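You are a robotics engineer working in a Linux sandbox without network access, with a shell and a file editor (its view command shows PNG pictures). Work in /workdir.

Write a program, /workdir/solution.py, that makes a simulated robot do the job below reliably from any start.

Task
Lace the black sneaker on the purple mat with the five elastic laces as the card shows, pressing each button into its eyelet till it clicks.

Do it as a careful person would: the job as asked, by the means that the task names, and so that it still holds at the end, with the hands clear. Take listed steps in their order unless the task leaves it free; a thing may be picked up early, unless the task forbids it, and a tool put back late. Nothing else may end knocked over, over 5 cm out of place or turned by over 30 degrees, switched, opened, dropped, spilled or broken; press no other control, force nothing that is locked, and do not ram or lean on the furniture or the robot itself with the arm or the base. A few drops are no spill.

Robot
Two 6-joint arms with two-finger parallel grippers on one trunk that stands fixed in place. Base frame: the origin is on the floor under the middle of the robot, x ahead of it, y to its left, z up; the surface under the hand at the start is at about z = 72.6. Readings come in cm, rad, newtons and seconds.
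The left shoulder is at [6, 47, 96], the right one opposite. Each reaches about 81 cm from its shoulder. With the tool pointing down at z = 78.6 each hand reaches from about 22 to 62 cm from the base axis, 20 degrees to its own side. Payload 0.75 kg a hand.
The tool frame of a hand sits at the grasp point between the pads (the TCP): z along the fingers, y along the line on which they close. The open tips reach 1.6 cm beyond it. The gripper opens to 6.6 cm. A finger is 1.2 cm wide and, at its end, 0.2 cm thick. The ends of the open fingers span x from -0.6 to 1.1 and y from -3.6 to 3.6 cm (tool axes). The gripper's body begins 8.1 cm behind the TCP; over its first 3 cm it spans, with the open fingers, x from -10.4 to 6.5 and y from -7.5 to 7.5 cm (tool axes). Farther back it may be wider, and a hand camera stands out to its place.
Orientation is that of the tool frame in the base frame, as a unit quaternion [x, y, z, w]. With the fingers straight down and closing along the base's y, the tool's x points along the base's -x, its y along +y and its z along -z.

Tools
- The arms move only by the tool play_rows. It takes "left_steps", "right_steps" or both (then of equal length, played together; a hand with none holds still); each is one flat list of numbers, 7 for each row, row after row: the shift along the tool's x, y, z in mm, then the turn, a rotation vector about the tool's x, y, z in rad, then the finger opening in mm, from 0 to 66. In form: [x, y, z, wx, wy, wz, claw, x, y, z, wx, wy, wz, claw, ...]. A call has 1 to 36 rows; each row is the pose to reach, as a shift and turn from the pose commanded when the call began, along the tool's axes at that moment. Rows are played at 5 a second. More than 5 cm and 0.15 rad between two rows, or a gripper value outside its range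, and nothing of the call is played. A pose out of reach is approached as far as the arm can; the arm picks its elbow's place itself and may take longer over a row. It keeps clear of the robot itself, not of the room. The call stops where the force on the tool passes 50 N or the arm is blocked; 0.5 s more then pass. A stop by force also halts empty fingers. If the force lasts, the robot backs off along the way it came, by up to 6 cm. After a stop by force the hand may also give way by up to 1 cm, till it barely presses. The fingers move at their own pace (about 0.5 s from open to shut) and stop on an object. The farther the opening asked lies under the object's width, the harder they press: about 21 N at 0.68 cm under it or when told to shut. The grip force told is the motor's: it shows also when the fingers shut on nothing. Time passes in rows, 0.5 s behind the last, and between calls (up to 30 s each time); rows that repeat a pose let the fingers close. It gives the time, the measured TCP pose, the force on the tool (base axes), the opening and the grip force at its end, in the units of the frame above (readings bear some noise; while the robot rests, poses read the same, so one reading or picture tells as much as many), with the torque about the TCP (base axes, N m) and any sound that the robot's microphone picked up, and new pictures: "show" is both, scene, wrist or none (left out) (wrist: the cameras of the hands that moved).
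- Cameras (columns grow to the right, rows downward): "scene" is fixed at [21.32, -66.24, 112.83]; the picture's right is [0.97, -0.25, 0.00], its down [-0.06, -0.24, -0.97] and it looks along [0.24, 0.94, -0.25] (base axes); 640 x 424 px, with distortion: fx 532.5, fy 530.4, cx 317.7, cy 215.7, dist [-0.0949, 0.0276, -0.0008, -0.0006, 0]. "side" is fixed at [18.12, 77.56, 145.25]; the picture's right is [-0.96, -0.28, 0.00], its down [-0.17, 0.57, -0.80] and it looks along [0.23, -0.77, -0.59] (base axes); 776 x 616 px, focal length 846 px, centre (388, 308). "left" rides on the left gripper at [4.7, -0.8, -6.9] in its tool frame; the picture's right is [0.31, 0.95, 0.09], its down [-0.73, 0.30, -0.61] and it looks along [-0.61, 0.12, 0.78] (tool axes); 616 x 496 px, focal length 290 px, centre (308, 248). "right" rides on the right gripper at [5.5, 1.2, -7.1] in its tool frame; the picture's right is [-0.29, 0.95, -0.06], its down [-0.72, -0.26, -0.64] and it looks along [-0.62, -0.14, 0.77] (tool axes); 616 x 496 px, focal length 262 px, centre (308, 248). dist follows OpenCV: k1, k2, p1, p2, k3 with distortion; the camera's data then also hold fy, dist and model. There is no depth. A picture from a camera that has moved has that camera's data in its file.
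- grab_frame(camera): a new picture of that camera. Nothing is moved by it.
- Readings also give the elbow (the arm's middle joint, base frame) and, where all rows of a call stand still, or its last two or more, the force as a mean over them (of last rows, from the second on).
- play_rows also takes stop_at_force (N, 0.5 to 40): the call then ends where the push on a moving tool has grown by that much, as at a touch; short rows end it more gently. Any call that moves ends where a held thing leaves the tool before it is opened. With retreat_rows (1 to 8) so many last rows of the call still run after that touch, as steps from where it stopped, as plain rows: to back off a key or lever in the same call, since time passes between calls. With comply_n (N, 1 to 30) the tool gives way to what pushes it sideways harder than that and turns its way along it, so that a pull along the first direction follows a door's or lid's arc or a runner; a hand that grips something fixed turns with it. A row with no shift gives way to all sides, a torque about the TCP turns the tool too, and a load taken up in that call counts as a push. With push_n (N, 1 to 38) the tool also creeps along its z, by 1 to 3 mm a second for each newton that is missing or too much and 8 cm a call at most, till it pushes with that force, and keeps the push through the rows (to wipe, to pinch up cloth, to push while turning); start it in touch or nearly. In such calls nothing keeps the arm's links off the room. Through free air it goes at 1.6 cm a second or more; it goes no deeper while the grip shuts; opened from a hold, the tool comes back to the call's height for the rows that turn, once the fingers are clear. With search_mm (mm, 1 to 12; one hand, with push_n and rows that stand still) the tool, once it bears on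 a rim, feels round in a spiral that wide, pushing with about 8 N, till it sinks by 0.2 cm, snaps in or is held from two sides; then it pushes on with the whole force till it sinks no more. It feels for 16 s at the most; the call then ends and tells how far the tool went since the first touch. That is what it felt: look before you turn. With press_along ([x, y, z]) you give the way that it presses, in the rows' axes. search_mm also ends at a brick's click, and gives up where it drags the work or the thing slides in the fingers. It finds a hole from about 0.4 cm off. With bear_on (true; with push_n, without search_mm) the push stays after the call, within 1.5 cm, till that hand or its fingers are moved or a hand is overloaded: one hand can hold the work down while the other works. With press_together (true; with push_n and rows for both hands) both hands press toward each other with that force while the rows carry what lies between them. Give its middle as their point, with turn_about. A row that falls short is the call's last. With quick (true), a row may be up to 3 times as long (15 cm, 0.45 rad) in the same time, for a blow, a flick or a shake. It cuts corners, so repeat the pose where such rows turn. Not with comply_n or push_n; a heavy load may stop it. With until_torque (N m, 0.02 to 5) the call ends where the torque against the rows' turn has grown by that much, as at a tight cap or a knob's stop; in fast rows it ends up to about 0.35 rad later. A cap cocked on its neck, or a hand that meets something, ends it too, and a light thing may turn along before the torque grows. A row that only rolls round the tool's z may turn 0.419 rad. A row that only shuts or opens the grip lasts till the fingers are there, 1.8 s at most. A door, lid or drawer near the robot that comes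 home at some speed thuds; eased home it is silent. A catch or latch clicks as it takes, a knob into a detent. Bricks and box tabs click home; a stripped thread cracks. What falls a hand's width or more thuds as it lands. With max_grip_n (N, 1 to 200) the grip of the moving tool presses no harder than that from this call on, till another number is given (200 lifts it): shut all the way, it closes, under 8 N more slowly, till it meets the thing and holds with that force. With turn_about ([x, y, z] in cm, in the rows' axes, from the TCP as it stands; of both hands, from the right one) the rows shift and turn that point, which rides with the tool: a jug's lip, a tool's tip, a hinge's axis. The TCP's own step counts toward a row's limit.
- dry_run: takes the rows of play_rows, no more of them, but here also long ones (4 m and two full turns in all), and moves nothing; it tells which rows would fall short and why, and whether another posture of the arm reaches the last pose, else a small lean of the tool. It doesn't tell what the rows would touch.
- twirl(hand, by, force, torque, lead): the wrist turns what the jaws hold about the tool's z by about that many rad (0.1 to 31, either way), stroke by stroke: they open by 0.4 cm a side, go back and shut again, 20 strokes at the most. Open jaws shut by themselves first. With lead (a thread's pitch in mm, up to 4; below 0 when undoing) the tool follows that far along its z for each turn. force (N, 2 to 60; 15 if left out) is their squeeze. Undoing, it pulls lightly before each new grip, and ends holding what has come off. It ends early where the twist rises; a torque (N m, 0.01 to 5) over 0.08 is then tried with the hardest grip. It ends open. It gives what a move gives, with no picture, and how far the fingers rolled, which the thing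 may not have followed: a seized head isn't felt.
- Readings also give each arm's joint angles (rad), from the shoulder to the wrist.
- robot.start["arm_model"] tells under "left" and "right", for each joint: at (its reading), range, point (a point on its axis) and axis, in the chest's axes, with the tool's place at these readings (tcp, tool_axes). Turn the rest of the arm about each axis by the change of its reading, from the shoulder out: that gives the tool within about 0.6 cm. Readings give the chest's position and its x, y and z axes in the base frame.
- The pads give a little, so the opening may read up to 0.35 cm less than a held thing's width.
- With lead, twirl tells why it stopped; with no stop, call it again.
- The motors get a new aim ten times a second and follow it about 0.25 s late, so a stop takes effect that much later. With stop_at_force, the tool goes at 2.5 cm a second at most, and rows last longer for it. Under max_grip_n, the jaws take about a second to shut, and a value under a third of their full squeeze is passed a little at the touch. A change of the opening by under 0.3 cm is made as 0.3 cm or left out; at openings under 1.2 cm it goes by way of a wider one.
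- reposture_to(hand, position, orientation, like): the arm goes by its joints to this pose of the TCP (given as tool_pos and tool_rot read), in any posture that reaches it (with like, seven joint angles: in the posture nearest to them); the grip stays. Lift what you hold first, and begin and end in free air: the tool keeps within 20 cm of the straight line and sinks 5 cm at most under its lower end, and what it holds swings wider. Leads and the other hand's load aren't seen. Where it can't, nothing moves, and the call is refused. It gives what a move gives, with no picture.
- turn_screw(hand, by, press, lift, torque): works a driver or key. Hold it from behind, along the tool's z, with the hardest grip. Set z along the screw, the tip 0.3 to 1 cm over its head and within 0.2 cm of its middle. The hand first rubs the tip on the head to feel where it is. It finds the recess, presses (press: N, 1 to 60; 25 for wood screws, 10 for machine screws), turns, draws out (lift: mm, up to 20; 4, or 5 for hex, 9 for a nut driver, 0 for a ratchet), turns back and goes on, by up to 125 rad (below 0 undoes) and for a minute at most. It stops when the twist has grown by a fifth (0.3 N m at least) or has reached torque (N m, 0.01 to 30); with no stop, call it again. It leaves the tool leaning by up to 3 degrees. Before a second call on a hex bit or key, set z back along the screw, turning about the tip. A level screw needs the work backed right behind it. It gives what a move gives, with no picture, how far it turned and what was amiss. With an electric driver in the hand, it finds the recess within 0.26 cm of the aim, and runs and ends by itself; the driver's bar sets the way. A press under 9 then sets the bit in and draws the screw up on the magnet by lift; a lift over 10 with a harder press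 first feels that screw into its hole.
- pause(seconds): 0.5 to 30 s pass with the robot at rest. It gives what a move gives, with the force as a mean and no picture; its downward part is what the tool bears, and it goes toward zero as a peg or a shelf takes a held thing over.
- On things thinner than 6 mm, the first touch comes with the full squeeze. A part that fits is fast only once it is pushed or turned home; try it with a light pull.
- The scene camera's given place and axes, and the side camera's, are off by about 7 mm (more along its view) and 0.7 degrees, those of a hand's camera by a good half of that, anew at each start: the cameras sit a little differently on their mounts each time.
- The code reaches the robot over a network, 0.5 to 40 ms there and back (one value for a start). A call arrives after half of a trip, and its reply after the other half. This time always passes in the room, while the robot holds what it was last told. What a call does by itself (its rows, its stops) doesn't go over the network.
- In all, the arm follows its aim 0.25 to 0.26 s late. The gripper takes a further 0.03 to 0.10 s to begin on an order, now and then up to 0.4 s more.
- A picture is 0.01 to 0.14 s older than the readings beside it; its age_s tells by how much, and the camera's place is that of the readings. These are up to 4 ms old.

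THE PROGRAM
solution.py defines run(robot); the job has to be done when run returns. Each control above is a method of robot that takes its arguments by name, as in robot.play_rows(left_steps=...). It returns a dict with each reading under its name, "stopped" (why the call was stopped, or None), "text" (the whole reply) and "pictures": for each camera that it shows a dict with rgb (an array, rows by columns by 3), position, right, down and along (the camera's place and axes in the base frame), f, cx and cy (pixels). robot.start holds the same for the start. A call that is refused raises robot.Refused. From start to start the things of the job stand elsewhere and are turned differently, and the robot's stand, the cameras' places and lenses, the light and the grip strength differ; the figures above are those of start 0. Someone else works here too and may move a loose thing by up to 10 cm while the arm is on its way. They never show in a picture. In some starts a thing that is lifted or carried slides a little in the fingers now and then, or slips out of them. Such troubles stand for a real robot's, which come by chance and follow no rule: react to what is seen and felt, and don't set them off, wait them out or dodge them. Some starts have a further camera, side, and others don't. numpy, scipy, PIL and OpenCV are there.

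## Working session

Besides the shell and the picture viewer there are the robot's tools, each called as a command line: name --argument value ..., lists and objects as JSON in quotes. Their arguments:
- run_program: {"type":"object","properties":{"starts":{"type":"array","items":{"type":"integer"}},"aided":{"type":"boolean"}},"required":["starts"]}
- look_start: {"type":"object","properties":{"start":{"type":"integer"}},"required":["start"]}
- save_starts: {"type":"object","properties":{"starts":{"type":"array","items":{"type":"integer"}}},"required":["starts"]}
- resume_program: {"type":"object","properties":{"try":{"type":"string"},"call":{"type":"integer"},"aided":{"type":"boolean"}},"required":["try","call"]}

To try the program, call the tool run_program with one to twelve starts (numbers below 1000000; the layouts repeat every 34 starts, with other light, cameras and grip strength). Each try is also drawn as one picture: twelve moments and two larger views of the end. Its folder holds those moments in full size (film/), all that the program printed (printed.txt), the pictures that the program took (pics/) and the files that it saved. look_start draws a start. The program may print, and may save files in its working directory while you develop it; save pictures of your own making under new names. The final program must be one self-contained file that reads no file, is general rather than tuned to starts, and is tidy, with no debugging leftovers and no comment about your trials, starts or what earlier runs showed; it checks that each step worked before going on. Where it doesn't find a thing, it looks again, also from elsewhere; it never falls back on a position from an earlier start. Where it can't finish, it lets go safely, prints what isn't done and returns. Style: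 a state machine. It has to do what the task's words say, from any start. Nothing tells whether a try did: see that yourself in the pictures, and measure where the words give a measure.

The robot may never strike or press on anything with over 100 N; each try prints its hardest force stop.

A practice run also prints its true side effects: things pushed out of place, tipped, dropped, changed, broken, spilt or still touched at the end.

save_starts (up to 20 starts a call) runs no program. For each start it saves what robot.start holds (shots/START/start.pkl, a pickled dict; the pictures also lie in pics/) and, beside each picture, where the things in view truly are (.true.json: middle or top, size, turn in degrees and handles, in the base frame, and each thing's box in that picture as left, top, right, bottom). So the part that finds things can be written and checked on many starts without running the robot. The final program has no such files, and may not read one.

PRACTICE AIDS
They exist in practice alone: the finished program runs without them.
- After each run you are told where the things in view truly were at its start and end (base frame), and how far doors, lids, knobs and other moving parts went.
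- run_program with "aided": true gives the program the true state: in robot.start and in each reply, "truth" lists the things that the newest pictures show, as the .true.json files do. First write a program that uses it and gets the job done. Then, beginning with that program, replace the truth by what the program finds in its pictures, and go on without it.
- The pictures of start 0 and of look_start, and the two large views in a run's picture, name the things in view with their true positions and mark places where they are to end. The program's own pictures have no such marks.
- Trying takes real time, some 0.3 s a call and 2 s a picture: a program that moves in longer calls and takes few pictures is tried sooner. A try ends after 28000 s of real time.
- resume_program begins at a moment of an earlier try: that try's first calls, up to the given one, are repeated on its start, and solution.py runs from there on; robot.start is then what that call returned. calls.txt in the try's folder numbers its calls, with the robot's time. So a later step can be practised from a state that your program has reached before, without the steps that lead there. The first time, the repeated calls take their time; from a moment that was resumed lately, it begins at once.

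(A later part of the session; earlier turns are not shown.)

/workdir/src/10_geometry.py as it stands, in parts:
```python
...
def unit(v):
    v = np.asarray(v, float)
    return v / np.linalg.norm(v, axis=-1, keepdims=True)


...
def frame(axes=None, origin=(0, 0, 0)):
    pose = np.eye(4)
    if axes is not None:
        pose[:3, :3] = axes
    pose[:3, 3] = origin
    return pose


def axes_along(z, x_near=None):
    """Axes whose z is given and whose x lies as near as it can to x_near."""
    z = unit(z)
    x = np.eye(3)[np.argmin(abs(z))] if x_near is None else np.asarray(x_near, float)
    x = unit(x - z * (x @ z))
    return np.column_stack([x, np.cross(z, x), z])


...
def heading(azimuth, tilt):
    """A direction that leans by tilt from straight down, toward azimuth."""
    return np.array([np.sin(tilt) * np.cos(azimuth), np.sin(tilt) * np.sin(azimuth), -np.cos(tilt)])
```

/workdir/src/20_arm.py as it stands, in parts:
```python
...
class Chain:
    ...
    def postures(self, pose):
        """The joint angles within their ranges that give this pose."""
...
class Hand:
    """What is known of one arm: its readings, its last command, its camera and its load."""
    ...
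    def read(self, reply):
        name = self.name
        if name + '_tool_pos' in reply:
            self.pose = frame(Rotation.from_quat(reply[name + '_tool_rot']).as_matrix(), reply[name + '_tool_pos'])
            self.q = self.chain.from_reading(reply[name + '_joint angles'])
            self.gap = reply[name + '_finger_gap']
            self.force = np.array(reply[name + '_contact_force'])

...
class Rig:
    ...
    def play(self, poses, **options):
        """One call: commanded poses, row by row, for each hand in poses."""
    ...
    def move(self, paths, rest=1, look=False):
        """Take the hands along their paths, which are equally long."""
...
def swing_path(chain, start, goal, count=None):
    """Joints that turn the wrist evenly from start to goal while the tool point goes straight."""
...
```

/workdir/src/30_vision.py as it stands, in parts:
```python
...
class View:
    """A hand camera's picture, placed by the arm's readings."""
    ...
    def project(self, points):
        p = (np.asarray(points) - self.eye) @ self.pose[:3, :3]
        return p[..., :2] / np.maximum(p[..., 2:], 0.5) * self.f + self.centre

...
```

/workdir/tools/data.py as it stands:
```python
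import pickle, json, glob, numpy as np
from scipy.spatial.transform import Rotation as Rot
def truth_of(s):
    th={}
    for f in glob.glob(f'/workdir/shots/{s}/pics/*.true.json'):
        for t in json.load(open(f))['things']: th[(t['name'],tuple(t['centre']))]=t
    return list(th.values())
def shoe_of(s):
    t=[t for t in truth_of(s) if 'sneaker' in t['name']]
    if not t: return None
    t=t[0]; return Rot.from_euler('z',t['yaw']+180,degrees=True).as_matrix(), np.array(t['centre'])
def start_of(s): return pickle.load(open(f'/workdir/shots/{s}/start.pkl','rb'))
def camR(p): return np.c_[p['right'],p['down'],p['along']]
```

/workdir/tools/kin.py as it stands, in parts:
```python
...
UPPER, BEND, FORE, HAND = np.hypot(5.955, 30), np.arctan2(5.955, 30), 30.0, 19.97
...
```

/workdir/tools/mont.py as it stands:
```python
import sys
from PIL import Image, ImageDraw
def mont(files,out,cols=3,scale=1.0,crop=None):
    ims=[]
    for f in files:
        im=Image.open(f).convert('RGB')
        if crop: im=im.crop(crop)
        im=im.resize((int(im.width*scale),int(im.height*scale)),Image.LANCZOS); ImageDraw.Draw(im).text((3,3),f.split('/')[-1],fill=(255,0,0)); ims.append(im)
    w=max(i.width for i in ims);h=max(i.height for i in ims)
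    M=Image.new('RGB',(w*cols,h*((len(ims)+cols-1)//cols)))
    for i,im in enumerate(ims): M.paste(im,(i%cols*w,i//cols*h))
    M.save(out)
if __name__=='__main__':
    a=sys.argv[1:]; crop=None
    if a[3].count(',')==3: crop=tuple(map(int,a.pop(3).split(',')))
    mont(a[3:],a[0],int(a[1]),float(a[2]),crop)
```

View /workdir/start0/pics/000_right.png

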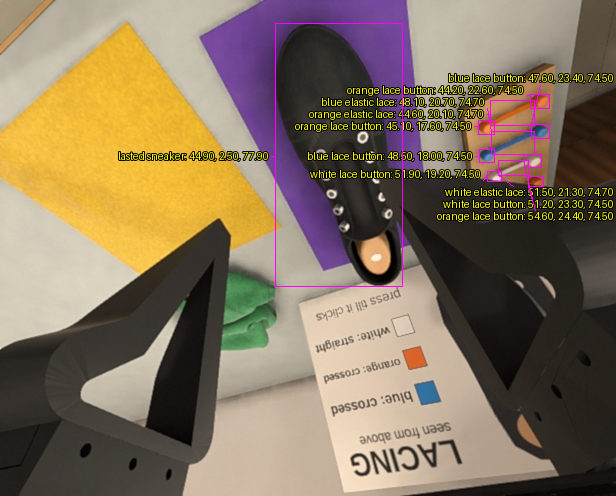

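View /workdir/start0/pics/000_scene.png

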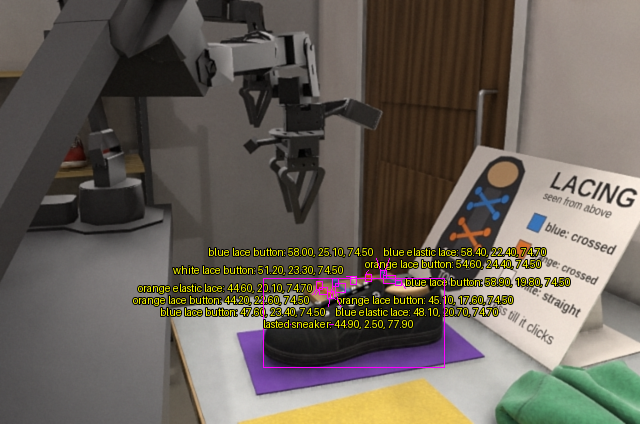

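View /workdir/start0/pics/000_left.png

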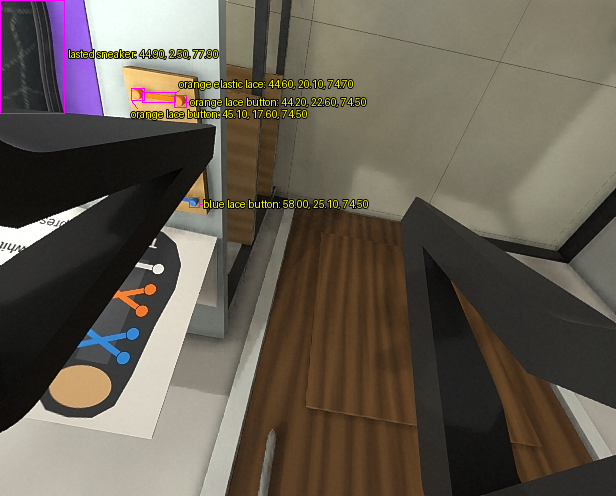

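```bash
cd /workdir && cat tools/e3.py && P=runs/005_start0/pics; python3 tools/mont.py view/m.png 3 0.8 $P/009_left.png $P/014_left.png $P/019_left.png $P/024_left.png $P/027_right.png $P/028_right.png
```

```text
def tr(e, name):
    for t in e.things(name): print('   ', {k: v for k, v in t.items() if k not in ('size', 'box')})
def trb(e):
    for t in e.things('blue'):
        if t['centre'][0] < 54: print('   ', {k: v for k, v in t.items() if k not in ('size', 'box')})
def run(robot):
    e = Ex(robot)
    try:
        b = np.array([47.6, 23.4, 75.4])
        R = rz(-80)@DOWN
        e.go('r', right=([35, -20, 100], DOWN, 66))
        e.at('a', 'left', b+[0, 0, 8], R, 25, n=0)
        e.at('b', 'left', b+[0, 0, 3], R, 25, n=1)
        e.at('c', 'left', b+[0, 0, 0.8], R, 25, show='wrist')
        e.go('shut', left=(None, None, 0), hold=3, show='wrist'); trb(e)
        for i in range(8):
            e.go('up', left=(e.cmd['left'][0]+[0, 0, [2.2, 0.7, 0.7, 1, 1, 2, 2, 4][i]],), show='wrist', step=0.6); trb(e)
        e.keep('side', robot.grab_frame(camera='side'))
        e.keep('scene', robot.grab_frame(camera='scene'))
        e.go('wait', left=(None,), hold=15, show='wrist'); trb(e)
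        e.go('tilt', left=(None, rx(-40)@R), show='wrist'); trb(e)
        e.keep('side', robot.grab_frame(camera='side'))
        e.go('tilt', left=(e.cmd['left'][0]+[-4,-10,3], rx(-40)@R), right=([34,-2,88], rx(70)@rz(90)@DOWN, 66), show='both'); trb(e)
        e.go('tilt', left=(None, rx(20)@R), right=(None,), show='both'); trb(e)
    finally:
        e.save()
```

View /workdir/view/m.png

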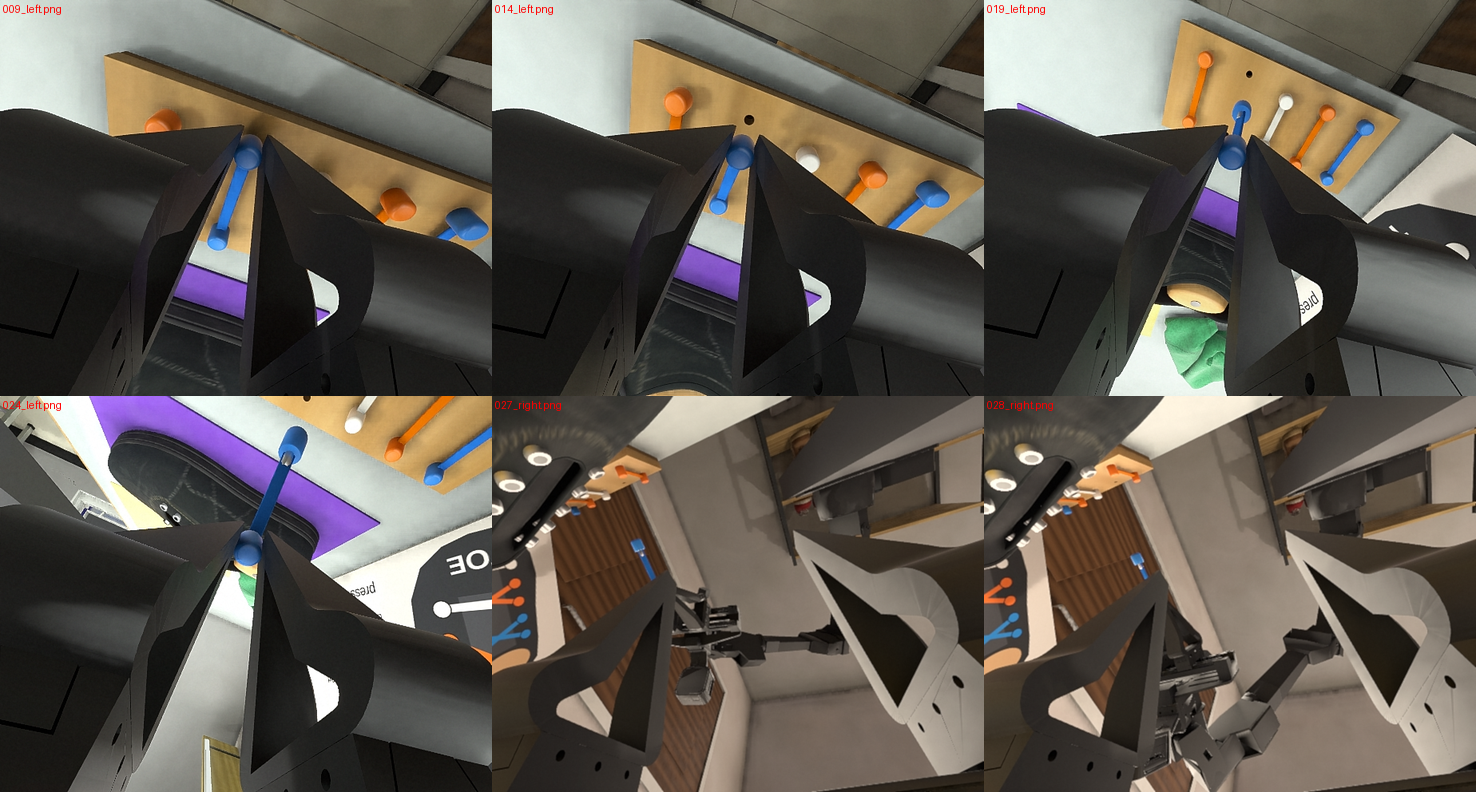

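```bash
cd /workdir && cat > tools/lib.py <<'EOF'
import sys,time; sys.path.insert(0,'/workdir/tools')
from data import *
exec(''.join(open(f).read() for f in sorted(glob.glob('/workdir/src/[1-5]*.py'))))
np.set_printoptions(precision=3,suppress=True,linewidth=170)
EOF
cat > tools/reach.py <<'EOF'
exec(open('tools/lib.py').read())
sh={'left':np.array([6,47,96.]),'right':np.array([6,-47,96.])}
def wrist_d(h,c,s,u,b):
    z=s*np.cos(b)-u*np.sin(b); return np.linalg.norm(c-(HAND+1.1)*z-sh[h])
res={}
for st in range(34):
    o=shoe_of(st)
    if o is None: continue
    S,c=o
    for i in range(10):
        h='left' if i<5 else 'right'; n=S@EYELET_AXES[i]; p=c+S@EYELETS[i]+0.6*n
        A=axes_along(n,S@[-1,0,0]); toe=A[:,0]; out=A[:,1]*np.sign(A[:,1]@S@[0,1 if i<5 else -1,0])
        for b in (0,10,20,30):
            for ph in (0,20,45):
                u=toe*np.cos(np.radians(ph))+out*np.sin(np.radians(ph))
                res.setdefault((i,b,ph),[]).append(wrist_d(h,p,-n,u,np.radians(b)))
for i in range(10):
    print(i,' | '.join(' '.join(f'{max(res[i,b,ph]):.1f}' for ph in (0,20,45)) for b in (0,10,20,30)))
print(np.sort(res[0,10,20]).round(1))
# block
R={}
for st in range(34):
    B=[t for t in truth_of(st) if 'button' in t['name']]
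    for b in (0,10,20,30):
        d=[]
        for t in B:
            p=np.array(t['centre'])+[0,0,0.4]; u=unit((sh['left']-p)*[1,1,0]); d.append(wrist_d('left',p,-UP,u,np.radians(b)))
        R.setdefault(b,[]).append(max(d) if d else 0)
for b in R: print(b,np.sort(R[b]).round(0))
EOF
python3 tools/reach.py
```

```text
0 65.7 65.7 65.7 | 64.6 63.5 62.5 | 63.9 61.6 59.5 | 63.4 60.0 56.9
1 65.1 65.1 65.1 | 64.0 62.9 61.9 | 63.1 60.9 58.9 | 62.7 59.4 56.4
2 63.9 63.9 63.9 | 62.7 61.6 60.7 | 61.8 59.7 57.9 | 61.4 58.2 55.5
3 62.0 62.0 62.0 | 60.6 59.7 58.9 | 59.8 57.8 56.3 | 59.5 56.6 54.2
4 61.0 61.0 61.0 | 59.5 58.6 58.0 | 58.6 56.8 55.6 | 58.3 55.7 53.8
5 53.2 53.2 53.2 | 51.2 50.3 49.7 | 49.6 47.7 46.4 | 48.4 45.6 43.6
6 53.0 53.0 53.0 | 50.9 50.1 49.6 | 49.2 47.4 46.4 | 48.0 45.3 43.6
7 53.0 53.0 53.0 | 50.4 49.6 49.5 | 48.6 47.0 46.4 | 47.3 44.9 43.7
8 53.0 53.0 53.0 | 50.0 49.6 49.7 | 47.3 46.5 46.8 | 45.9 44.1 44.5
9 53.4 53.4 53.4 | 50.3 50.1 50.3 | 47.7 47.1 47.7 | 45.8 44.8 45.6
[45.7 46.9 46.9 47.3 48.5 49.4 50.1 50.1 50.3 50.4 50.9 51.1 51.1 51.4 51.5 51.6 51.6 51.9 51.9 52.2 52.9 53.7 53.7 53.8 56.5 57.8 57.9 58.  60.8 63.5]
0 [45. 48. 48. 51. 52. 52. 52. 52. 54. 54. 54. 54. 55. 56. 56. 56. 58. 58. 59. 59. 59. 60. 60. 62. 62. 63. 64. 65. 65. 66. 66. 67. 68. 71.]
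10 [42. 44. 44. 48. 48. 48. 49. 49. 50. 50. 51. 51. 51. 52. 52. 53. 54. 55. 55. 56. 56. 56. 57. 58. 59. 59. 60. 61. 62. 62. 63. 63. 64. 68.]
20 [38. 40. 40. 44. 44. 44. 45. 45. 46. 47. 47. 47. 48. 48. 49. 49. 51. 51. 51. 52. 52. 53. 53. 55. 55. 55. 57. 58. 58. 59. 59. 59. 61. 64.]
30 [35. 37. 37. 41. 41. 41. 42. 42. 43. 43. 44. 44. 44. 45. 45. 46. 47. 48. 48. 49. 49. 50. 50. 51. 52. 52. 54. 54. 55. 55. 56. 56. 57. 61.]
```

```bash
cd /workdir && cat > tools/dbg.py <<'EOF'


# ---- debugging aids (not part of the final program)
import pickle as _pickle, traceback as _traceback
class Spy:
    def __init__(self, robot):
        self._r = robot; self.start = robot.start; self.Refused = robot.Refused; self.log = [('start', {}, robot.start)]
        self.f = open('debug.txt', 'w'); self.truth = robot.start.get('truth'); self.time = robot.start.get('time_s')
    def __getattr__(self, name):
        def call(**kw):
            rep = getattr(self._r, name)(**kw)
            self.log.append((name, kw, rep))
            if isinstance(rep, dict) and rep.get('truth'): self.truth = rep['truth']
            if isinstance(rep, dict) and 'time_s' in rep: self.time = rep['time_s']
            return rep
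        return call
    def note(self, *a):
        with np.printoptions(precision=2, suppress=True, linewidth=200):
            print(f'[{len(self.log)-1} t={self.time}]', *[round(x, 3) if isinstance(x, float) else x for x in a], file=self.f, flush=True)
    def save(self):
        _pickle.dump(self.log, open('log.pkl', 'wb'))
def run(robot):
    global note
    spy = Spy(robot); note = spy.note
    try:
        experiment(spy)
    except Exception:
        note(_traceback.format_exc()); print(_traceback.format_exc()[-600:])
    finally:
        spy.save()
EOF
cat > tools/mk.sh <<'EOF'
#!/bin/bash
# build an experiment: sources + debugging aids + the experiment file
cd /workdir; cat src/[1-5]*.py tools/dbg.py $1 > solution.py; python3 -c "import ast;ast.parse(open('solution.py').read())"
EOF
chmod +x tools/mk.sh
cat > tools/e5.py <<'EOF'
def experiment(robot):
    rig = Rig(robot); L, R = rig.hands
    def near(hand, pose):
        return min(hand.chain.postures(pose), key=lambda q: abs(q - hand.q).sum())
    goals = {L: near(L, frame(axes_along(heading(-np.pi/2, 0.2), [0, 1, 0]), [40, 24, 100])),
             R: near(R, frame(axes_along(heading(np.pi/2, 0.1), [0, -1, 0]), [41, -17, 98]))}
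    rig.move({h: swing_path(h.chain, h.q, g, 12) for h, g in goals.items()}, look=True)
    for h in rig.hands: note(h.name, goals[h], (h.q-goals[h])*1000)
    L.opening = R.opening = 2.4
    rig.play({h: [h.command]*2 for h in rig.hands}, show='wrist')
    note([t for t in robot.truth if 'block' in t['name']])
EOF
tools/mk.sh tools/e5.py
```

```text
(no output)
```

run_program --starts '[1,2,9,19,28,29]' --aided true

```text
start 1: the program ran to its end; ended at 4 s after 2 calls; force stops 0; side effects: none; picture: runs/007_start1/film.png
truly, at the start (base frame, cm): white elastic lace middle [51.6, 9.8, 74.2]; white lace button middle [51.9, 11.9, 74.0], turned -99.0 degrees; white lace button middle [51.3, 7.7, 74.0], turned -99.0 degrees; orange elastic lace middle [44.7, 10.9, 74.2]; orange lace button middle [45.0, 13.4, 74.0], turned -99.0 degrees; orange lace button middle [44.3, 8.3, 74.0], turned -99.0 degrees; orange elastic lace middle [55.0, 9.3, 74.2]; orange lace button middle [55.4, 11.8, 74.0], turned -99.0 degrees; orange lace button middle [54.7, 6.8, 74.0], turned -99.0 degrees; blue elastic lace middle [58.5, 8.8, 74.2]; blue lace button middle [58.9, 11.4, 74.0], turned -99.0 degrees; blue lace button middle [58.1, 6.1, 74.0], turned -99.0 degrees; blue elastic lace middle [48.1, 10.3, 74.2]; blue lace button middle [48.5, 13.0, 74.0], turned -99.0 degrees; blue lace button middle [47.7, 7.7, 74.0], turned -99.0 degrees; lasted sneaker middle [41.0, -5.9, 77.5], turned 174.0 degrees
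truly, at the end (base frame, cm): white elastic lace middle [51.6, 9.8, 74.2]; white lace button middle [51.9, 11.9, 74.0], turned -99.0 degrees; white lace button middle [51.3, 7.7, 74.0], turned -99.0 degrees; orange elastic lace middle [44.7, 10.9, 74.2]; orange lace button middle [45.0, 13.4, 74.0], turned -99.0 degrees; orange lace button middle [44.3, 8.3, 74.0], turned -99.0 degrees; orange elastic lace middle [55.0, 9.3, 74.2]; orange lace button middle [55.4, 11.8, 74.0], turned -99.0 degrees; orange lace button middle [54.7, 6.8, 74.0], turned -99.0 degrees; blue elastic lace middle [58.5, 8.8, 74.2]; blue lace button middle [58.9, 11.4, 74.0], turned -99.0 degrees; blue lace button middle [58.1, 6.1, 74.0], turned -99.0 degrees; blue elastic lace middle [48.1, 10.3, 74.2]; blue lace button middle [48.5, 13.0, 74.0], turned -99.0 degrees; blue lace button middle [47.7, 7.7, 74.0], turned -99.0 degrees; lasted sneaker middle [41.0, -5.9, 77.5], turned 174.0 degrees

start 2: the program ran to its end; ended at 5 s after 2 calls; force stops 0; side effects: none; picture: runs/007_start2/film.png
truly, at the start (base frame, cm): white elastic lace middle [46.5, 1.8, 74.5]; white lace button middle [46.8, 3.8, 74.3], turned -99.0 degrees; white lace button middle [46.1, -0.3, 74.3], turned -99.0 degrees; orange elastic lace middle [39.5, 2.9, 74.5]; orange lace button middle [39.9, 5.4, 74.3], turned -99.0 degrees; orange lace button middle [39.2, 0.3, 74.3], turned -99.0 degrees; orange elastic lace middle [49.9, 1.2, 74.5]; orange lace button middle [50.3, 3.7, 74.3], turned -99.0 degrees; orange lace button middle [49.5, -1.3, 74.3], turned -99.0 degrees; blue elastic lace middle [53.4, 0.7, 74.4]; blue lace button middle [53.8, 3.4, 74.3], turned -99.0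 degrees; blue lace button middle [53.0, -2.0, 74.3], turned -99.0 degrees; blue elastic lace middle [43.0, 2.3, 74.4]; blue lace button middle [43.4, 5.0, 74.3], turned -99.0 degrees; blue lace button middle [42.6, -0.4, 74.3], turned -99.0 degrees; lasted sneaker middle [41.8, -15.8, 77.7], turned 177.0 degrees
truly, at the end (base frame, cm): white elastic lace middle [46.5, 1.8, 74.5]; white lace button middle [46.8, 3.8, 74.3], turned -99.0 degrees; white lace button middle [46.1, -0.3, 74.3], turned -99.0 degrees; orange elastic lace middle [39.5, 2.9, 74.5]; orange lace button middle [39.9, 5.4, 74.3], turned -99.0 degrees; orange lace button middle [39.2, 0.3, 74.3], turned -99.0 degrees; orange elastic lace middle [49.9, 1.2, 74.5]; orange lace button middle [50.3, 3.7, 74.3], turned -99.0 degrees; orange lace button middle [49.5, -1.3, 74.3], turned -99.0 degrees; blue elastic lace middle [53.4, 0.7, 74.4]; blue lace button middle [53.8, 3.4, 74.3], turned -99.0 degrees; blue lace button middle [53.0, -2.0, 74.3], turned -99.0 degrees; blue elastic lace middle [43.0, 2.3, 74.4]; blue lace button middle [43.4, 5.0, 74.3], turned -99.0 degrees; blue lace button middle [42.6, -0.4, 74.3], turned -99.0 degrees; lasted sneaker middle [41.8, -15.8, 77.7], turned 177.0 degrees

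start 9: the program ran to its end; ended at 4 s after 2 calls; force stops 0; side effects: none; picture: runs/007_start9/film.png
truly, at the start (base frame, cm): white elastic lace middle [41.6, 13.3, 74.2]; white lace button middle [41.2, 15.4, 74.0], turned -80.0 degrees; white lace button middle [42.0, 11.2, 74.0], turned -80.0 degrees; orange elastic lace middle [34.7, 12.0, 74.2]; orange lace button middle [34.2, 14.6, 74.0], turned -80.0 degrees; orange lace button middle [35.2, 9.5, 74.0], turned -80.0 degrees; orange elastic lace middle [45.0, 14.0, 74.2]; orange lace button middle [44.6, 16.5, 74.0], turned -80.0 degrees; orange lace button middle [45.5, 11.4, 74.0], turned -80.0 degrees; blue elastic lace middle [48.5, 14.6, 74.2]; blue lace button middle [48.0, 17.3, 74.0], turned -80.0 degrees; blue lace button middle [49.0, 11.9, 74.0], turned -80.0 degrees; blue elastic lace middle [38.2, 12.7, 74.2]; blue lace button middle [37.7, 15.3, 74.0], turned -80.0 degrees; blue lace button middle [38.6, 10.0, 74.0], turned -80.0 degrees; lace block middle [41.6, 13.3, 72.9], turned -80.0 degrees
truly, at the end (base frame, cm): white elastic lace middle [41.6, 13.3, 74.2]; white lace button middle [41.2, 15.4, 74.0], turned -80.0 degrees; white lace button middle [42.0, 11.2, 74.0], turned -80.0 degrees; orange elastic lace middle [34.7, 12.0, 74.2]; orange lace button middle [34.2, 14.6, 74.0], turned -80.0 degrees; orange lace button middle [35.2, 9.5, 74.0], turned -80.0 degrees; orange elastic lace middle [45.0, 14.0, 74.2]; orange lace button middle [44.6, 16.5, 74.0], turned -80.0 degrees; orange lace button middle [45.5, 11.4, 74.0], turned -80.0 degrees; blue elastic lace middle [48.5, 14.6, 74.2]; blue lace button middle [48.0, 17.3, 74.0], turned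 -80.0 degrees; blue lace button middle [49.0, 11.9, 74.0], turned -80.0 degrees; blue elastic lace middle [38.2, 12.7, 74.2]; blue lace button middle [37.7, 15.3, 74.0], turned -80.0 degrees; blue lace button middle [38.6, 10.0, 74.0], turned -80.0 degrees; lasted sneaker middle [42.7, -3.8, 77.4], turned -180.0 degrees

start 19: the program ran to its end; ended at 4 s after 2 calls; force stops 0; side effects: none; picture: runs/007_start19/film.png
truly, at the start (base frame, cm): white elastic lace middle [42.6, 6.8, 74.1]; white lace button middle [41.7, 8.7, 73.9], turned -66.0 degrees; white lace button middle [43.5, 4.9, 73.9], turned -66.0 degrees; orange elastic lace middle [36.2, 3.9, 74.1]; orange lace button middle [35.2, 6.2, 73.9], turned -66.0 degrees; orange lace button middle [37.3, 1.6, 73.9], turned -66.0 degrees; orange elastic lace middle [45.8, 8.2, 74.1]; orange lace button middle [44.7, 10.5, 73.9], turned -66.0 degrees; orange lace button middle [46.8, 5.9, 73.9], turned -66.0 degrees; blue elastic lace middle [49.0, 9.7, 74.1]; blue lace button middle [47.9, 12.1, 73.9], turned -66.0 degrees; blue lace button middle [50.1, 7.2, 73.9], turned -66.0 degrees; blue elastic lace middle [39.4, 5.3, 74.1]; blue lace button middle [38.3, 7.8, 73.9], turned -66.0 degrees; blue lace button middle [40.5, 2.9, 73.9], turned -66.0 degrees; lace block middle [42.6, 6.8, 72.8], turned -66.0 degrees
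truly, at the end (base frame, cm): white elastic lace middle [42.6, 6.8, 74.1]; white lace button middle [41.7, 8.7, 73.9], turned -66.0 degrees; white lace button middle [43.5, 4.9, 73.9], turned -66.0 degrees; orange elastic lace middle [36.2, 3.9, 74.1]; orange lace button middle [35.2, 6.2, 73.9], turned -66.0 degrees; orange lace button middle [37.3, 1.6, 73.9], turned -66.0 degrees; orange elastic lace middle [45.8, 8.2, 74.1]; orange lace button middle [44.7, 10.5, 73.9], turned -66.0 degrees; orange lace button middle [46.8, 5.9, 73.9], turned -66.0 degrees; blue elastic lace middle [49.0, 9.7, 74.1]; blue lace button middle [47.9, 12.1, 73.9], turned -66.0 degrees; blue lace button middle [50.1, 7.2, 73.9], turned -66.0 degrees; blue elastic lace middle [39.4, 5.3, 74.1]; blue lace button middle [38.3, 7.8, 73.9], turned -66.0 degrees; blue lace button middle [40.5, 2.9, 73.9], turned -66.0 degrees; lasted sneaker middle [46.6, -10.0, 77.3], turned -168.0 degrees

start 28: the program ran to its end; ended at 5 s after 2 calls; force stops 0; side effects: none; picture: runs/007_start28/film.png
truly, at the start (base frame, cm): white elastic lace middle [34.0, 11.4, 75.3]; white lace button middle [34.3, 13.5, 75.1], turned -96.0 degrees; white lace button middle [33.8, 9.3, 75.1], turned -96.0 degrees; orange elastic lace middle [27.1, 12.2, 75.3]; orange lace button middle [27.4, 14.7, 75.1], turned -96.0 degrees; orange lace button middle [26.8, 9.7, 75.1], turned -96.0 degrees; orange elastic lace middle [37.5, 11.0, 75.3]; orange lace button middle [37.8, 13.6, 75.1], turned -96.0 degrees; orange lace button middle [37.2, 8.5, 75.1], turned -96.0 degrees; blue elastic lace middle [41.0, 10.7, 75.3]; blue lace button middle [41.3, 13.4, 75.1], turned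 -96.0 degrees; blue lace button middle [40.7, 8.0, 75.1], turned -96.0 degrees; blue elastic lace middle [30.5, 11.8, 75.3]; blue lace button middle [30.8, 14.5, 75.1], turned -96.0 degrees; blue lace button middle [30.3, 9.1, 75.1], turned -96.0 degrees; lace block middle [34.0, 11.4, 74.0], turned -96.0 degrees
truly, at the end (base frame, cm): white elastic lace middle [34.0, 11.4, 75.3]; white lace button middle [34.3, 13.5, 75.1], turned -96.0 degrees; white lace button middle [33.8, 9.3, 75.1], turned -96.0 degrees; orange elastic lace middle [27.1, 12.2, 75.3]; orange lace button middle [27.4, 14.7, 75.1], turned -96.0 degrees; orange lace button middle [26.8, 9.7, 75.1], turned -96.0 degrees; orange elastic lace middle [37.5, 11.0, 75.3]; orange lace button middle [37.8, 13.6, 75.1], turned -96.0 degrees; orange lace button middle [37.2, 8.5, 75.1], turned -96.0 degrees; blue elastic lace middle [41.0, 10.7, 75.3]; blue lace button middle [41.3, 13.4, 75.1], turned -96.0 degrees; blue lace button middle [40.7, 8.0, 75.1], turned -96.0 degrees; blue elastic lace middle [30.5, 11.8, 75.3]; blue lace button middle [30.8, 14.5, 75.1], turned -96.0 degrees; blue lace button middle [30.3, 9.1, 75.1], turned -96.0 degrees; lasted sneaker middle [40.0, -7.9, 78.6], turned 174.0 degrees

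start 29: the program ran to its end; ended at 4 s after 2 calls; force stops 0; side effects: none; picture: runs/007_start29/film.png
truly, at the start (base frame, cm): white elastic lace middle [41.4, 0.6, 75.0]; white lace button middle [41.7, 2.7, 74.7], turned -97.0 degrees; white lace button middle [41.1, -1.5, 74.7], turned -97.0 degrees; orange elastic lace middle [34.5, 1.5, 74.9]; orange lace button middle [34.8, 4.0, 74.7], turned -97.0 degrees; orange lace button middle [34.1, -1.1, 74.7], turned -97.0 degrees; orange elastic lace middle [44.9, 0.2, 74.9]; orange lace button middle [45.2, 2.7, 74.7], turned -97.0 degrees; orange lace button middle [44.6, -2.3, 74.7], turned -97.0 degrees; blue elastic lace middle [48.4, -0.2, 74.9]; blue lace button middle [48.7, 2.5, 74.7], turned -97.0 degrees; blue lace button middle [48.0, -2.9, 74.7], turned -97.0 degrees; blue elastic lace middle [37.9, 1.1, 74.9]; blue lace button middle [38.3, 3.8, 74.7], turned -97.0 degrees; blue lace button middle [37.6, -1.6, 74.7], turned -97.0 degrees; lace block middle [41.4, 0.6, 73.7], turned -97.0 degrees
truly, at the end (base frame, cm): white elastic lace middle [41.4, 0.6, 75.0]; white lace button middle [41.7, 2.7, 74.7], turned -97.0 degrees; white lace button middle [41.1, -1.5, 74.7], turned -97.0 degrees; orange elastic lace middle [34.5, 1.5, 74.9]; orange lace button middle [34.8, 4.0, 74.7], turned -97.0 degrees; orange lace button middle [34.1, -1.1, 74.7], turned -97.0 degrees; orange elastic lace middle [44.9, 0.2, 74.9]; orange lace button middle [45.2, 2.7, 74.7], turned -97.0 degrees; orange lace button middle [44.6, -2.3, 74.7], turned -97.0 degrees; blue elastic lace middle [48.4, -0.2, 74.9]; blue lace button middle [48.7, 2.5, 74.7], turned -97.0 degrees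; blue lace button middle [48.0, -2.9, 74.7], turned -97.0 degrees; blue elastic lace middle [37.9, 1.1, 74.9]; blue lace button middle [38.3, 3.8, 74.7], turned -97.0 degrees; blue lace button middle [37.6, -1.6, 74.7], turned -97.0 degrees; lasted sneaker middle [42.4, -15.4, 78.2], turned 171.0 degrees
```

```bash
cd /workdir && head -3 runs/007_start*/debug.txt | cut -c1-200 | head -30; ls runs/007_start1/pics; python3 tools/mont.py view/m.png 4 0.62 $(for s in 1 2 9 19 28 29; do ls runs/007_start$s/pics/001_left.png runs/007_start$s/pics/001_right.png; done)
```

```text
==> runs/007_start1/debug.txt <==
[1 t=3.2] left [-0.51  0.12  1.64 -0.18  1.29  1.1 ] [ 0.57  7.66 -1.99 -3.71  5.07  2.99]
[1 t=3.2] right [ 0.68  0.32  1.4   0.08  1.35 -0.91] [-1.13 -4.23  4.    4.09  0.58 -0.43]
[2 t=4.3] []

==> runs/007_start19/debug.txt <==
[1 t=3.2] left [-0.51  0.12  1.64 -0.18  1.29  1.1 ] [ 0.22  7.48 -0.08 -1.66  5.28 -1.41]
[1 t=3.2] right [ 0.68  0.32  1.4   0.08  1.35 -0.91] [-0.16 -2.77  1.48  6.09 -1.35  2.54]
[2 t=4.3] []

==> runs/007_start2/debug.txt <==
[1 t=3.4] left [-0.51  0.12  1.64 -0.18  1.29  1.1 ] [  4.45   3.38   5.39 -10.7   -4.05   7.88]
[1 t=3.4] right [ 0.67  0.32  1.4   0.08  1.35 -0.91] [-0.99  1.5  -2.59  4.08 -1.57 -0.3 ]
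[2 t=4.7] []

==> runs/007_start28/debug.txt <==
[1 t=3.2] left [-0.51  0.12  1.64 -0.18  1.29  1.1 ] [ 0.77  2.72  0.92 -0.73  5.14 -0.82]
[1 t=3.2] right [ 0.67  0.32  1.4   0.08  1.35 -0.91] [-0.5  -4.39  3.91  7.04 -3.21  0.22]
[2 t=4.5] []

==> runs/007_start29/debug.txt <==
[1 t=3.2] left [-0.51  0.12  1.64 -0.18  1.29  1.1 ] [ 2.57  5.66  0.01 -5.71  3.07  4.99]
[1 t=3.2] right [ 0.68  0.32  1.4   0.08  1.35 -0.91] [-3.13  1.77 -1.   11.09  1.58 -4.43]
[2 t=4.4] []

==> runs/007_start9/debug.txt <==
[1 t=3.2] left [-0.51  0.12  1.64 -0.18  1.29  1.1 ] [-0.25  3.25  3.23 -5.68 -0.88  0.32]
[1 t=3.2] right [ 0.68  0.32  1.4   0.08  1.35 -0.91] [-0.06  1.64 -3.61 13.1   7.33 -2.46]
[2 t=4.4] []
000_left.json
000_left.png
000_right.json
000_right.png
000_scene.json
000_scene.png
000_side.json
000_side.png
001_left.json
001_left.png
001_right.json
001_right.png
002_left.json
002_left.png
002_right.json
002_right.png
```

View /workdir/view/m.png

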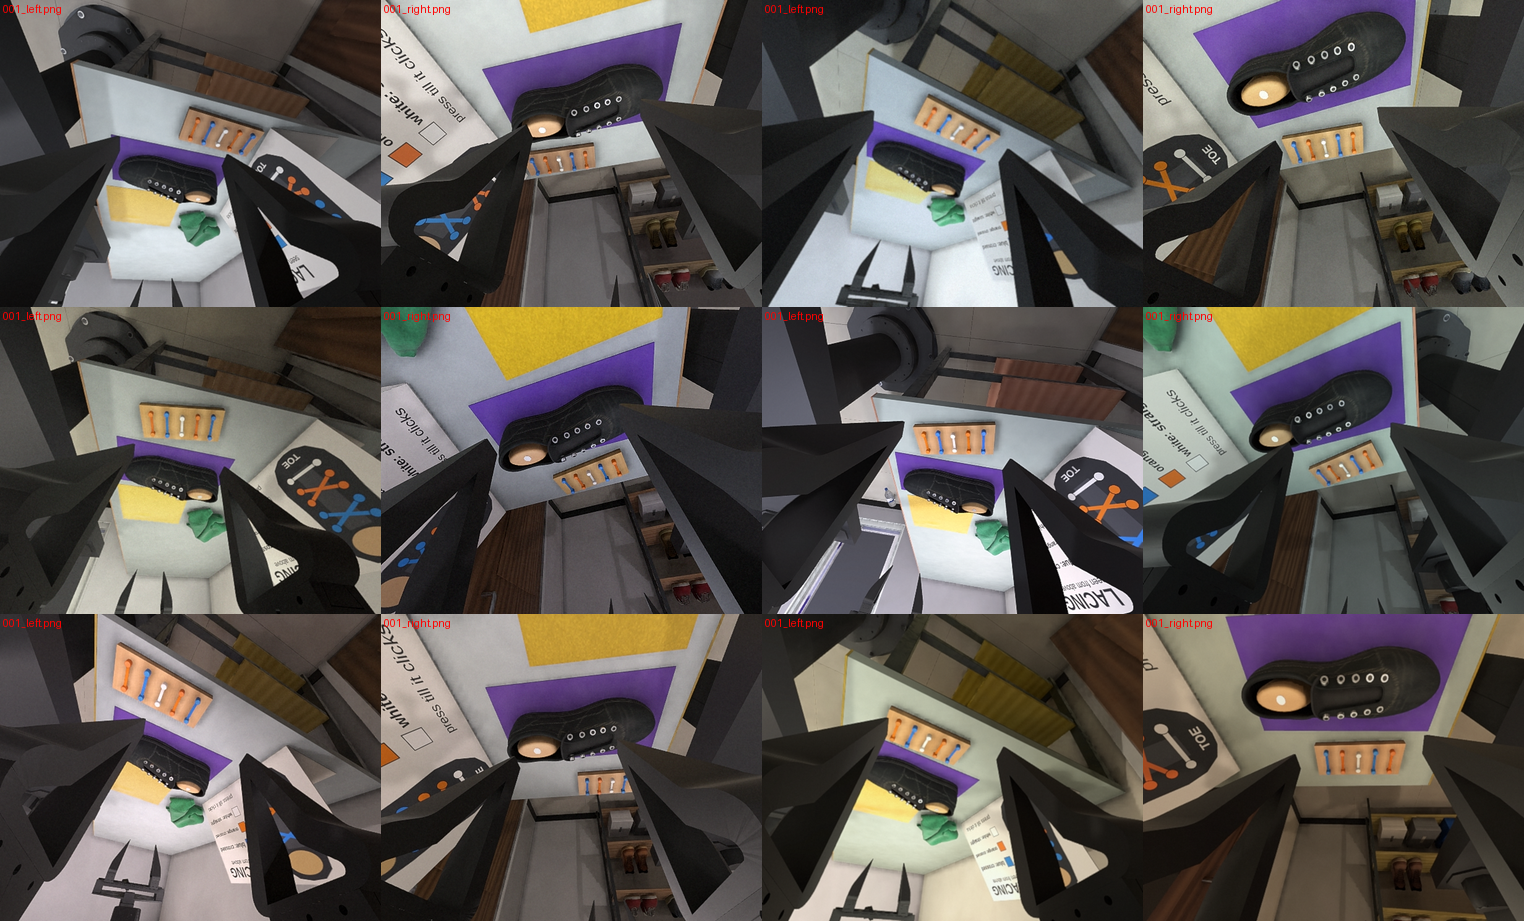

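```bash
cd /workdir && python3 - <<'EOF'
import cv2,numpy as np
P='runs/005_start0/pics/'
a=cv2.imread(P+'024_left.png')[20:220,270:400]; b=cv2.imread(P+'009_left.png')[200:330,450:616]; c=cv2.imread(P+'028_right.png')[180:240,165:225]
f=lambda i,k:cv2.resize(i,None,fx=k,fy=k,interpolation=cv2.INTER_CUBIC)
M=np.zeros((800,1500,3),np.uint8); a=f(a,4);b=f(b,4);c=f(c,5)
M[:a.shape[0],:a.shape[1]]=a; M[:b.shape[0],520:520+b.shape[1]]=b; M[:300,1190:1490]=c
cv2.imwrite('view/m.png',M)
EOF
python3 - <<'EOF'
import json
t=json.load(open('/workdir/shots/0/pics/000_right.true.json'))['things']
for x in t[:3]: print(x)
EOF
```

```text
{'name': 'white elastic lace', 'centre': [51.5, 21.3, 74.7], 'corners': [[51.2, 23.3, 74.7], [51.9, 19.2, 74.7], [51.9, 19.2, 74.7], [51.2, 23.3, 74.7]], 'top_z': 74.7, 'box': [498, 160, 528, 175]}
{'name': 'white lace button', 'centre': [51.2, 23.3, 74.5], 'size': [1.1, 1.1, 1.9], 'yaw': -80.0, 'tilt': 0, 'foot_top_z': [73.5, 75.4], 'box': [524, 154, 541, 167]}
{'name': 'white lace button', 'centre': [51.9, 19.2, 74.5], 'size': [1.1, 1.1, 1.9], 'yaw': -80.0, 'tilt': 0, 'foot_top_z': [73.5, 75.4], 'box': [487, 171, 501, 181]}
```

View /workdir/view/m.png

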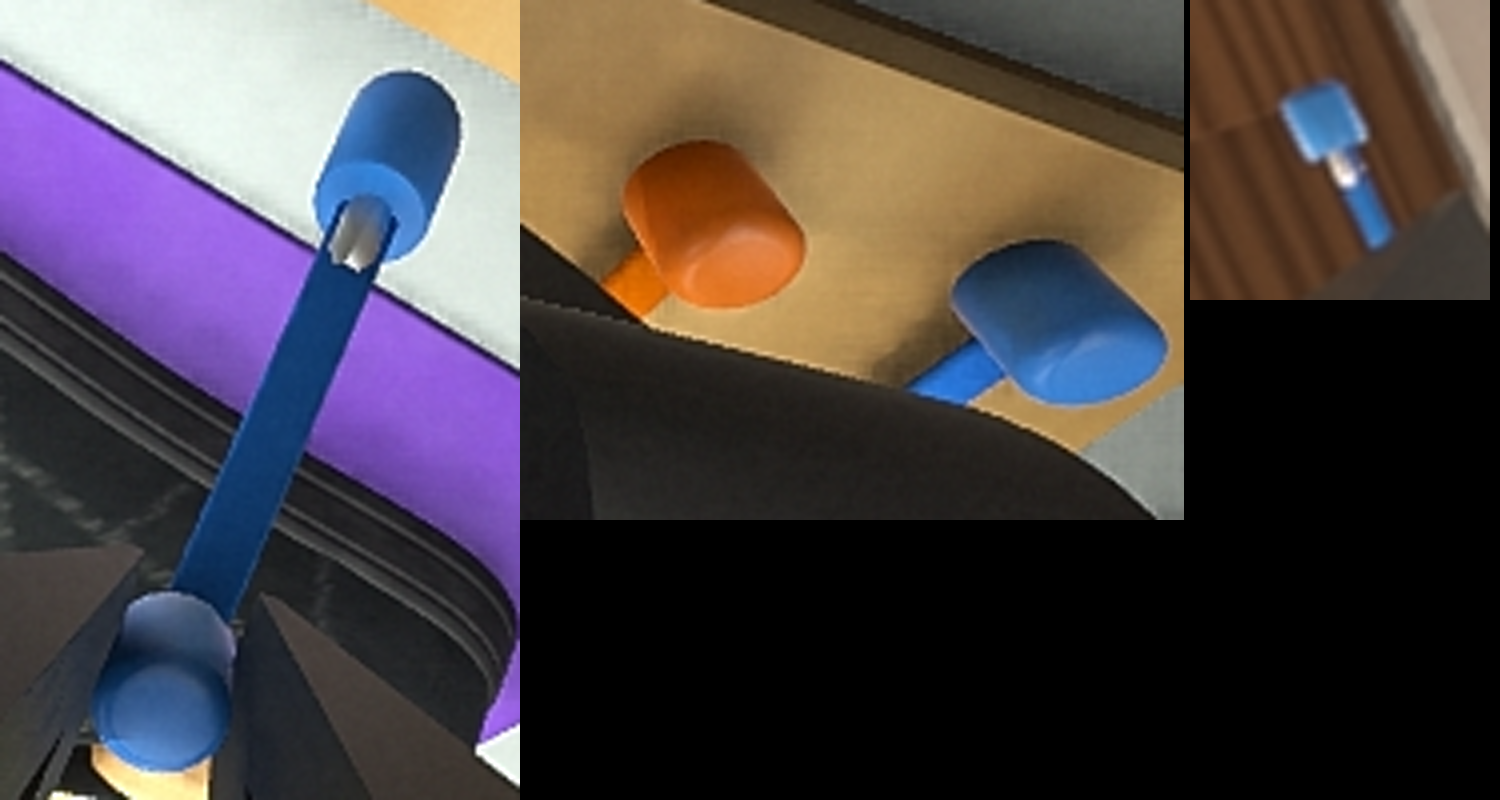

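```bash
cd /workdir && cat > tools/t_col.py <<'EOF'
exec(open('tools/lib.py').read())
# colour of bands against the wood, using truth + a local shift search
out={c:[] for c in SPAN}; wood=[]
for s in (1,2,9,19,28,29):
    log=pickle.load(open(f'runs/007_start{s}/log.pkl','rb')); rep=log[1][2]
    for h in ('left','right'):
        H=Hand(h,log[0][2]); H.read(rep); v=View(rep['pictures'][h],H)
        T=[t for t in truth_of(s) if 'elastic' in t['name']]
        if len(T)<5: continue
        lg=np.log(v.rgb.astype(np.float32)+12)
        pts=np.array([[np.array(t['corners'][0])*a+np.array(t['corners'][1])*(1-a) for a in np.linspace(0.2,0.8,7)] for t in T])
        side=unit(np.cross(pts[0,0]-pts[0,-1],UP))
        uv=v.project(pts); fl=[v.project(pts+k*1.3*side) for k in (-1,1)]
        smp=lambda u:np.stack([map_coordinates(lg[...,c],[u[...,1],u[...,0]],order=1,mode='nearest') for c in range(3)],-1).mean(1)
        best=None
        isb=np.array(['blue' in t['name'] for t in T])
        for du in range(-30,31):
            for dv in range(-30,31):
                d=np.array([du,dv]); c=smp(uv+d); w=(smp(fl[0]+d)+smp(fl[1]+d))/2
                sc=((c-w)[isb]@[-1,0,1]).min()
                if best is None or sc>best[0]: best=(sc,d,c,w)
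        sc,d,c,w=best
        print(s,h,d,'wood',np.exp(w.mean(0)).round()-12,*[(k,(c-w)[[k in t['name'] for t in T]].mean(0).round(2)) for k in SPAN])
EOF
python3 tools/t_col.py
```

```text
1 left [9 4] wood [158. 124.  97.] ('white', array([-0.25, -0.08,  0.12], dtype=float32)) ('orange', array([-0.14, -0.58, -1.22], dtype=float32)) ('blue', array([-1.13, -0.41,  0.26], dtype=float32))
1 right [ 0 -2] wood [141. 109.  83.] ('white', array([0.19, 0.37, 0.56], dtype=float32)) ('orange', array([ 0.1 , -0.17, -0.5 ], dtype=float32)) ('blue', array([-0.45,  0.22,  0.9 ], dtype=float32))
2 left [-30 -30] wood [nan nan nan] ('white', array([nan, nan, nan], dtype=float32)) ('orange', array([nan, nan, nan], dtype=float32)) ('blue', array([nan, nan, nan], dtype=float32))
2 right [-30 -30] wood [nan nan nan] ('white', array([nan, nan, nan], dtype=float32)) ('orange', array([nan, nan, nan], dtype=float32)) ('blue', array([nan, nan, nan], dtype=float32))
9 left [-8 -2] wood [190. 152.  95.] ('white', array([0.08, 0.25, 0.58], dtype=float32)) ('orange', array([ 0.02, -0.3 , -0.59], dtype=float32)) ('blue', array([-0.97, -0.29,  0.47], dtype=float32))
9 right [16 10] wood [160. 127.  90.] ('white', array([0.06, 0.24, 0.54], dtype=float32)) ('orange', array([-0.01, -0.46, -1.02], dtype=float32)) ('blue', array([-1.24, -0.4 ,  0.4 ], dtype=float32))
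19 left [-7  3] wood [214. 166. 126.] ('white', array([0.08, 0.28, 0.54], dtype=float32)) ('orange', array([ 0.04, -0.29, -1.01], dtype=float32)) ('blue', array([-1.02, -0.26,  0.53], dtype=float32))
19 right [-5  3] wood [167. 139. 103.] ('white', array([0.1 , 0.25, 0.44], dtype=float32)) ('orange', array([ 0.05, -0.25, -0.61], dtype=float32)) ('blue', array([-0.67, -0.17,  0.45], dtype=float32))
28 left [  4 -14] wood [231. 173. 131.] ('white', array([0.06, 0.29, 0.55], dtype=float32)) ('orange', array([ 0.03, -0.3 , -0.99], dtype=float32)) ('blue', array([-1.08, -0.26,  0.47], dtype=float32))
28 right [ -6 -11] wood [131. 106.  86.] ('white', array([0.05, 0.22, 0.42], dtype=float32)) ('orange', array([-0.16, -0.32, -0.5 ], dtype=float32)) ('blue', array([-0.74, -0.18,  0.4 ], dtype=float32))
29 left [-13   0] wood [201. 158. 105.] ('white', array([0.06, 0.27, 0.58], dtype=float32)) ('orange', array([ 0.18, -0.1 , -0.6 ], dtype=float32)) ('blue', array([-0.93, -0.31,  0.42], dtype=float32))
29 right [ 4 -1] wood [182. 131.  86.] ('white', array([0.07, 0.28, 0.5 ], dtype=float32)) ('orange', array([-0.02, -0.42, -0.95], dtype=float32)) ('blue', array([-1.12, -0.38,  0.3 ], dtype=float32))<string>:15: RuntimeWarning: invalid value encountered in divide
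```

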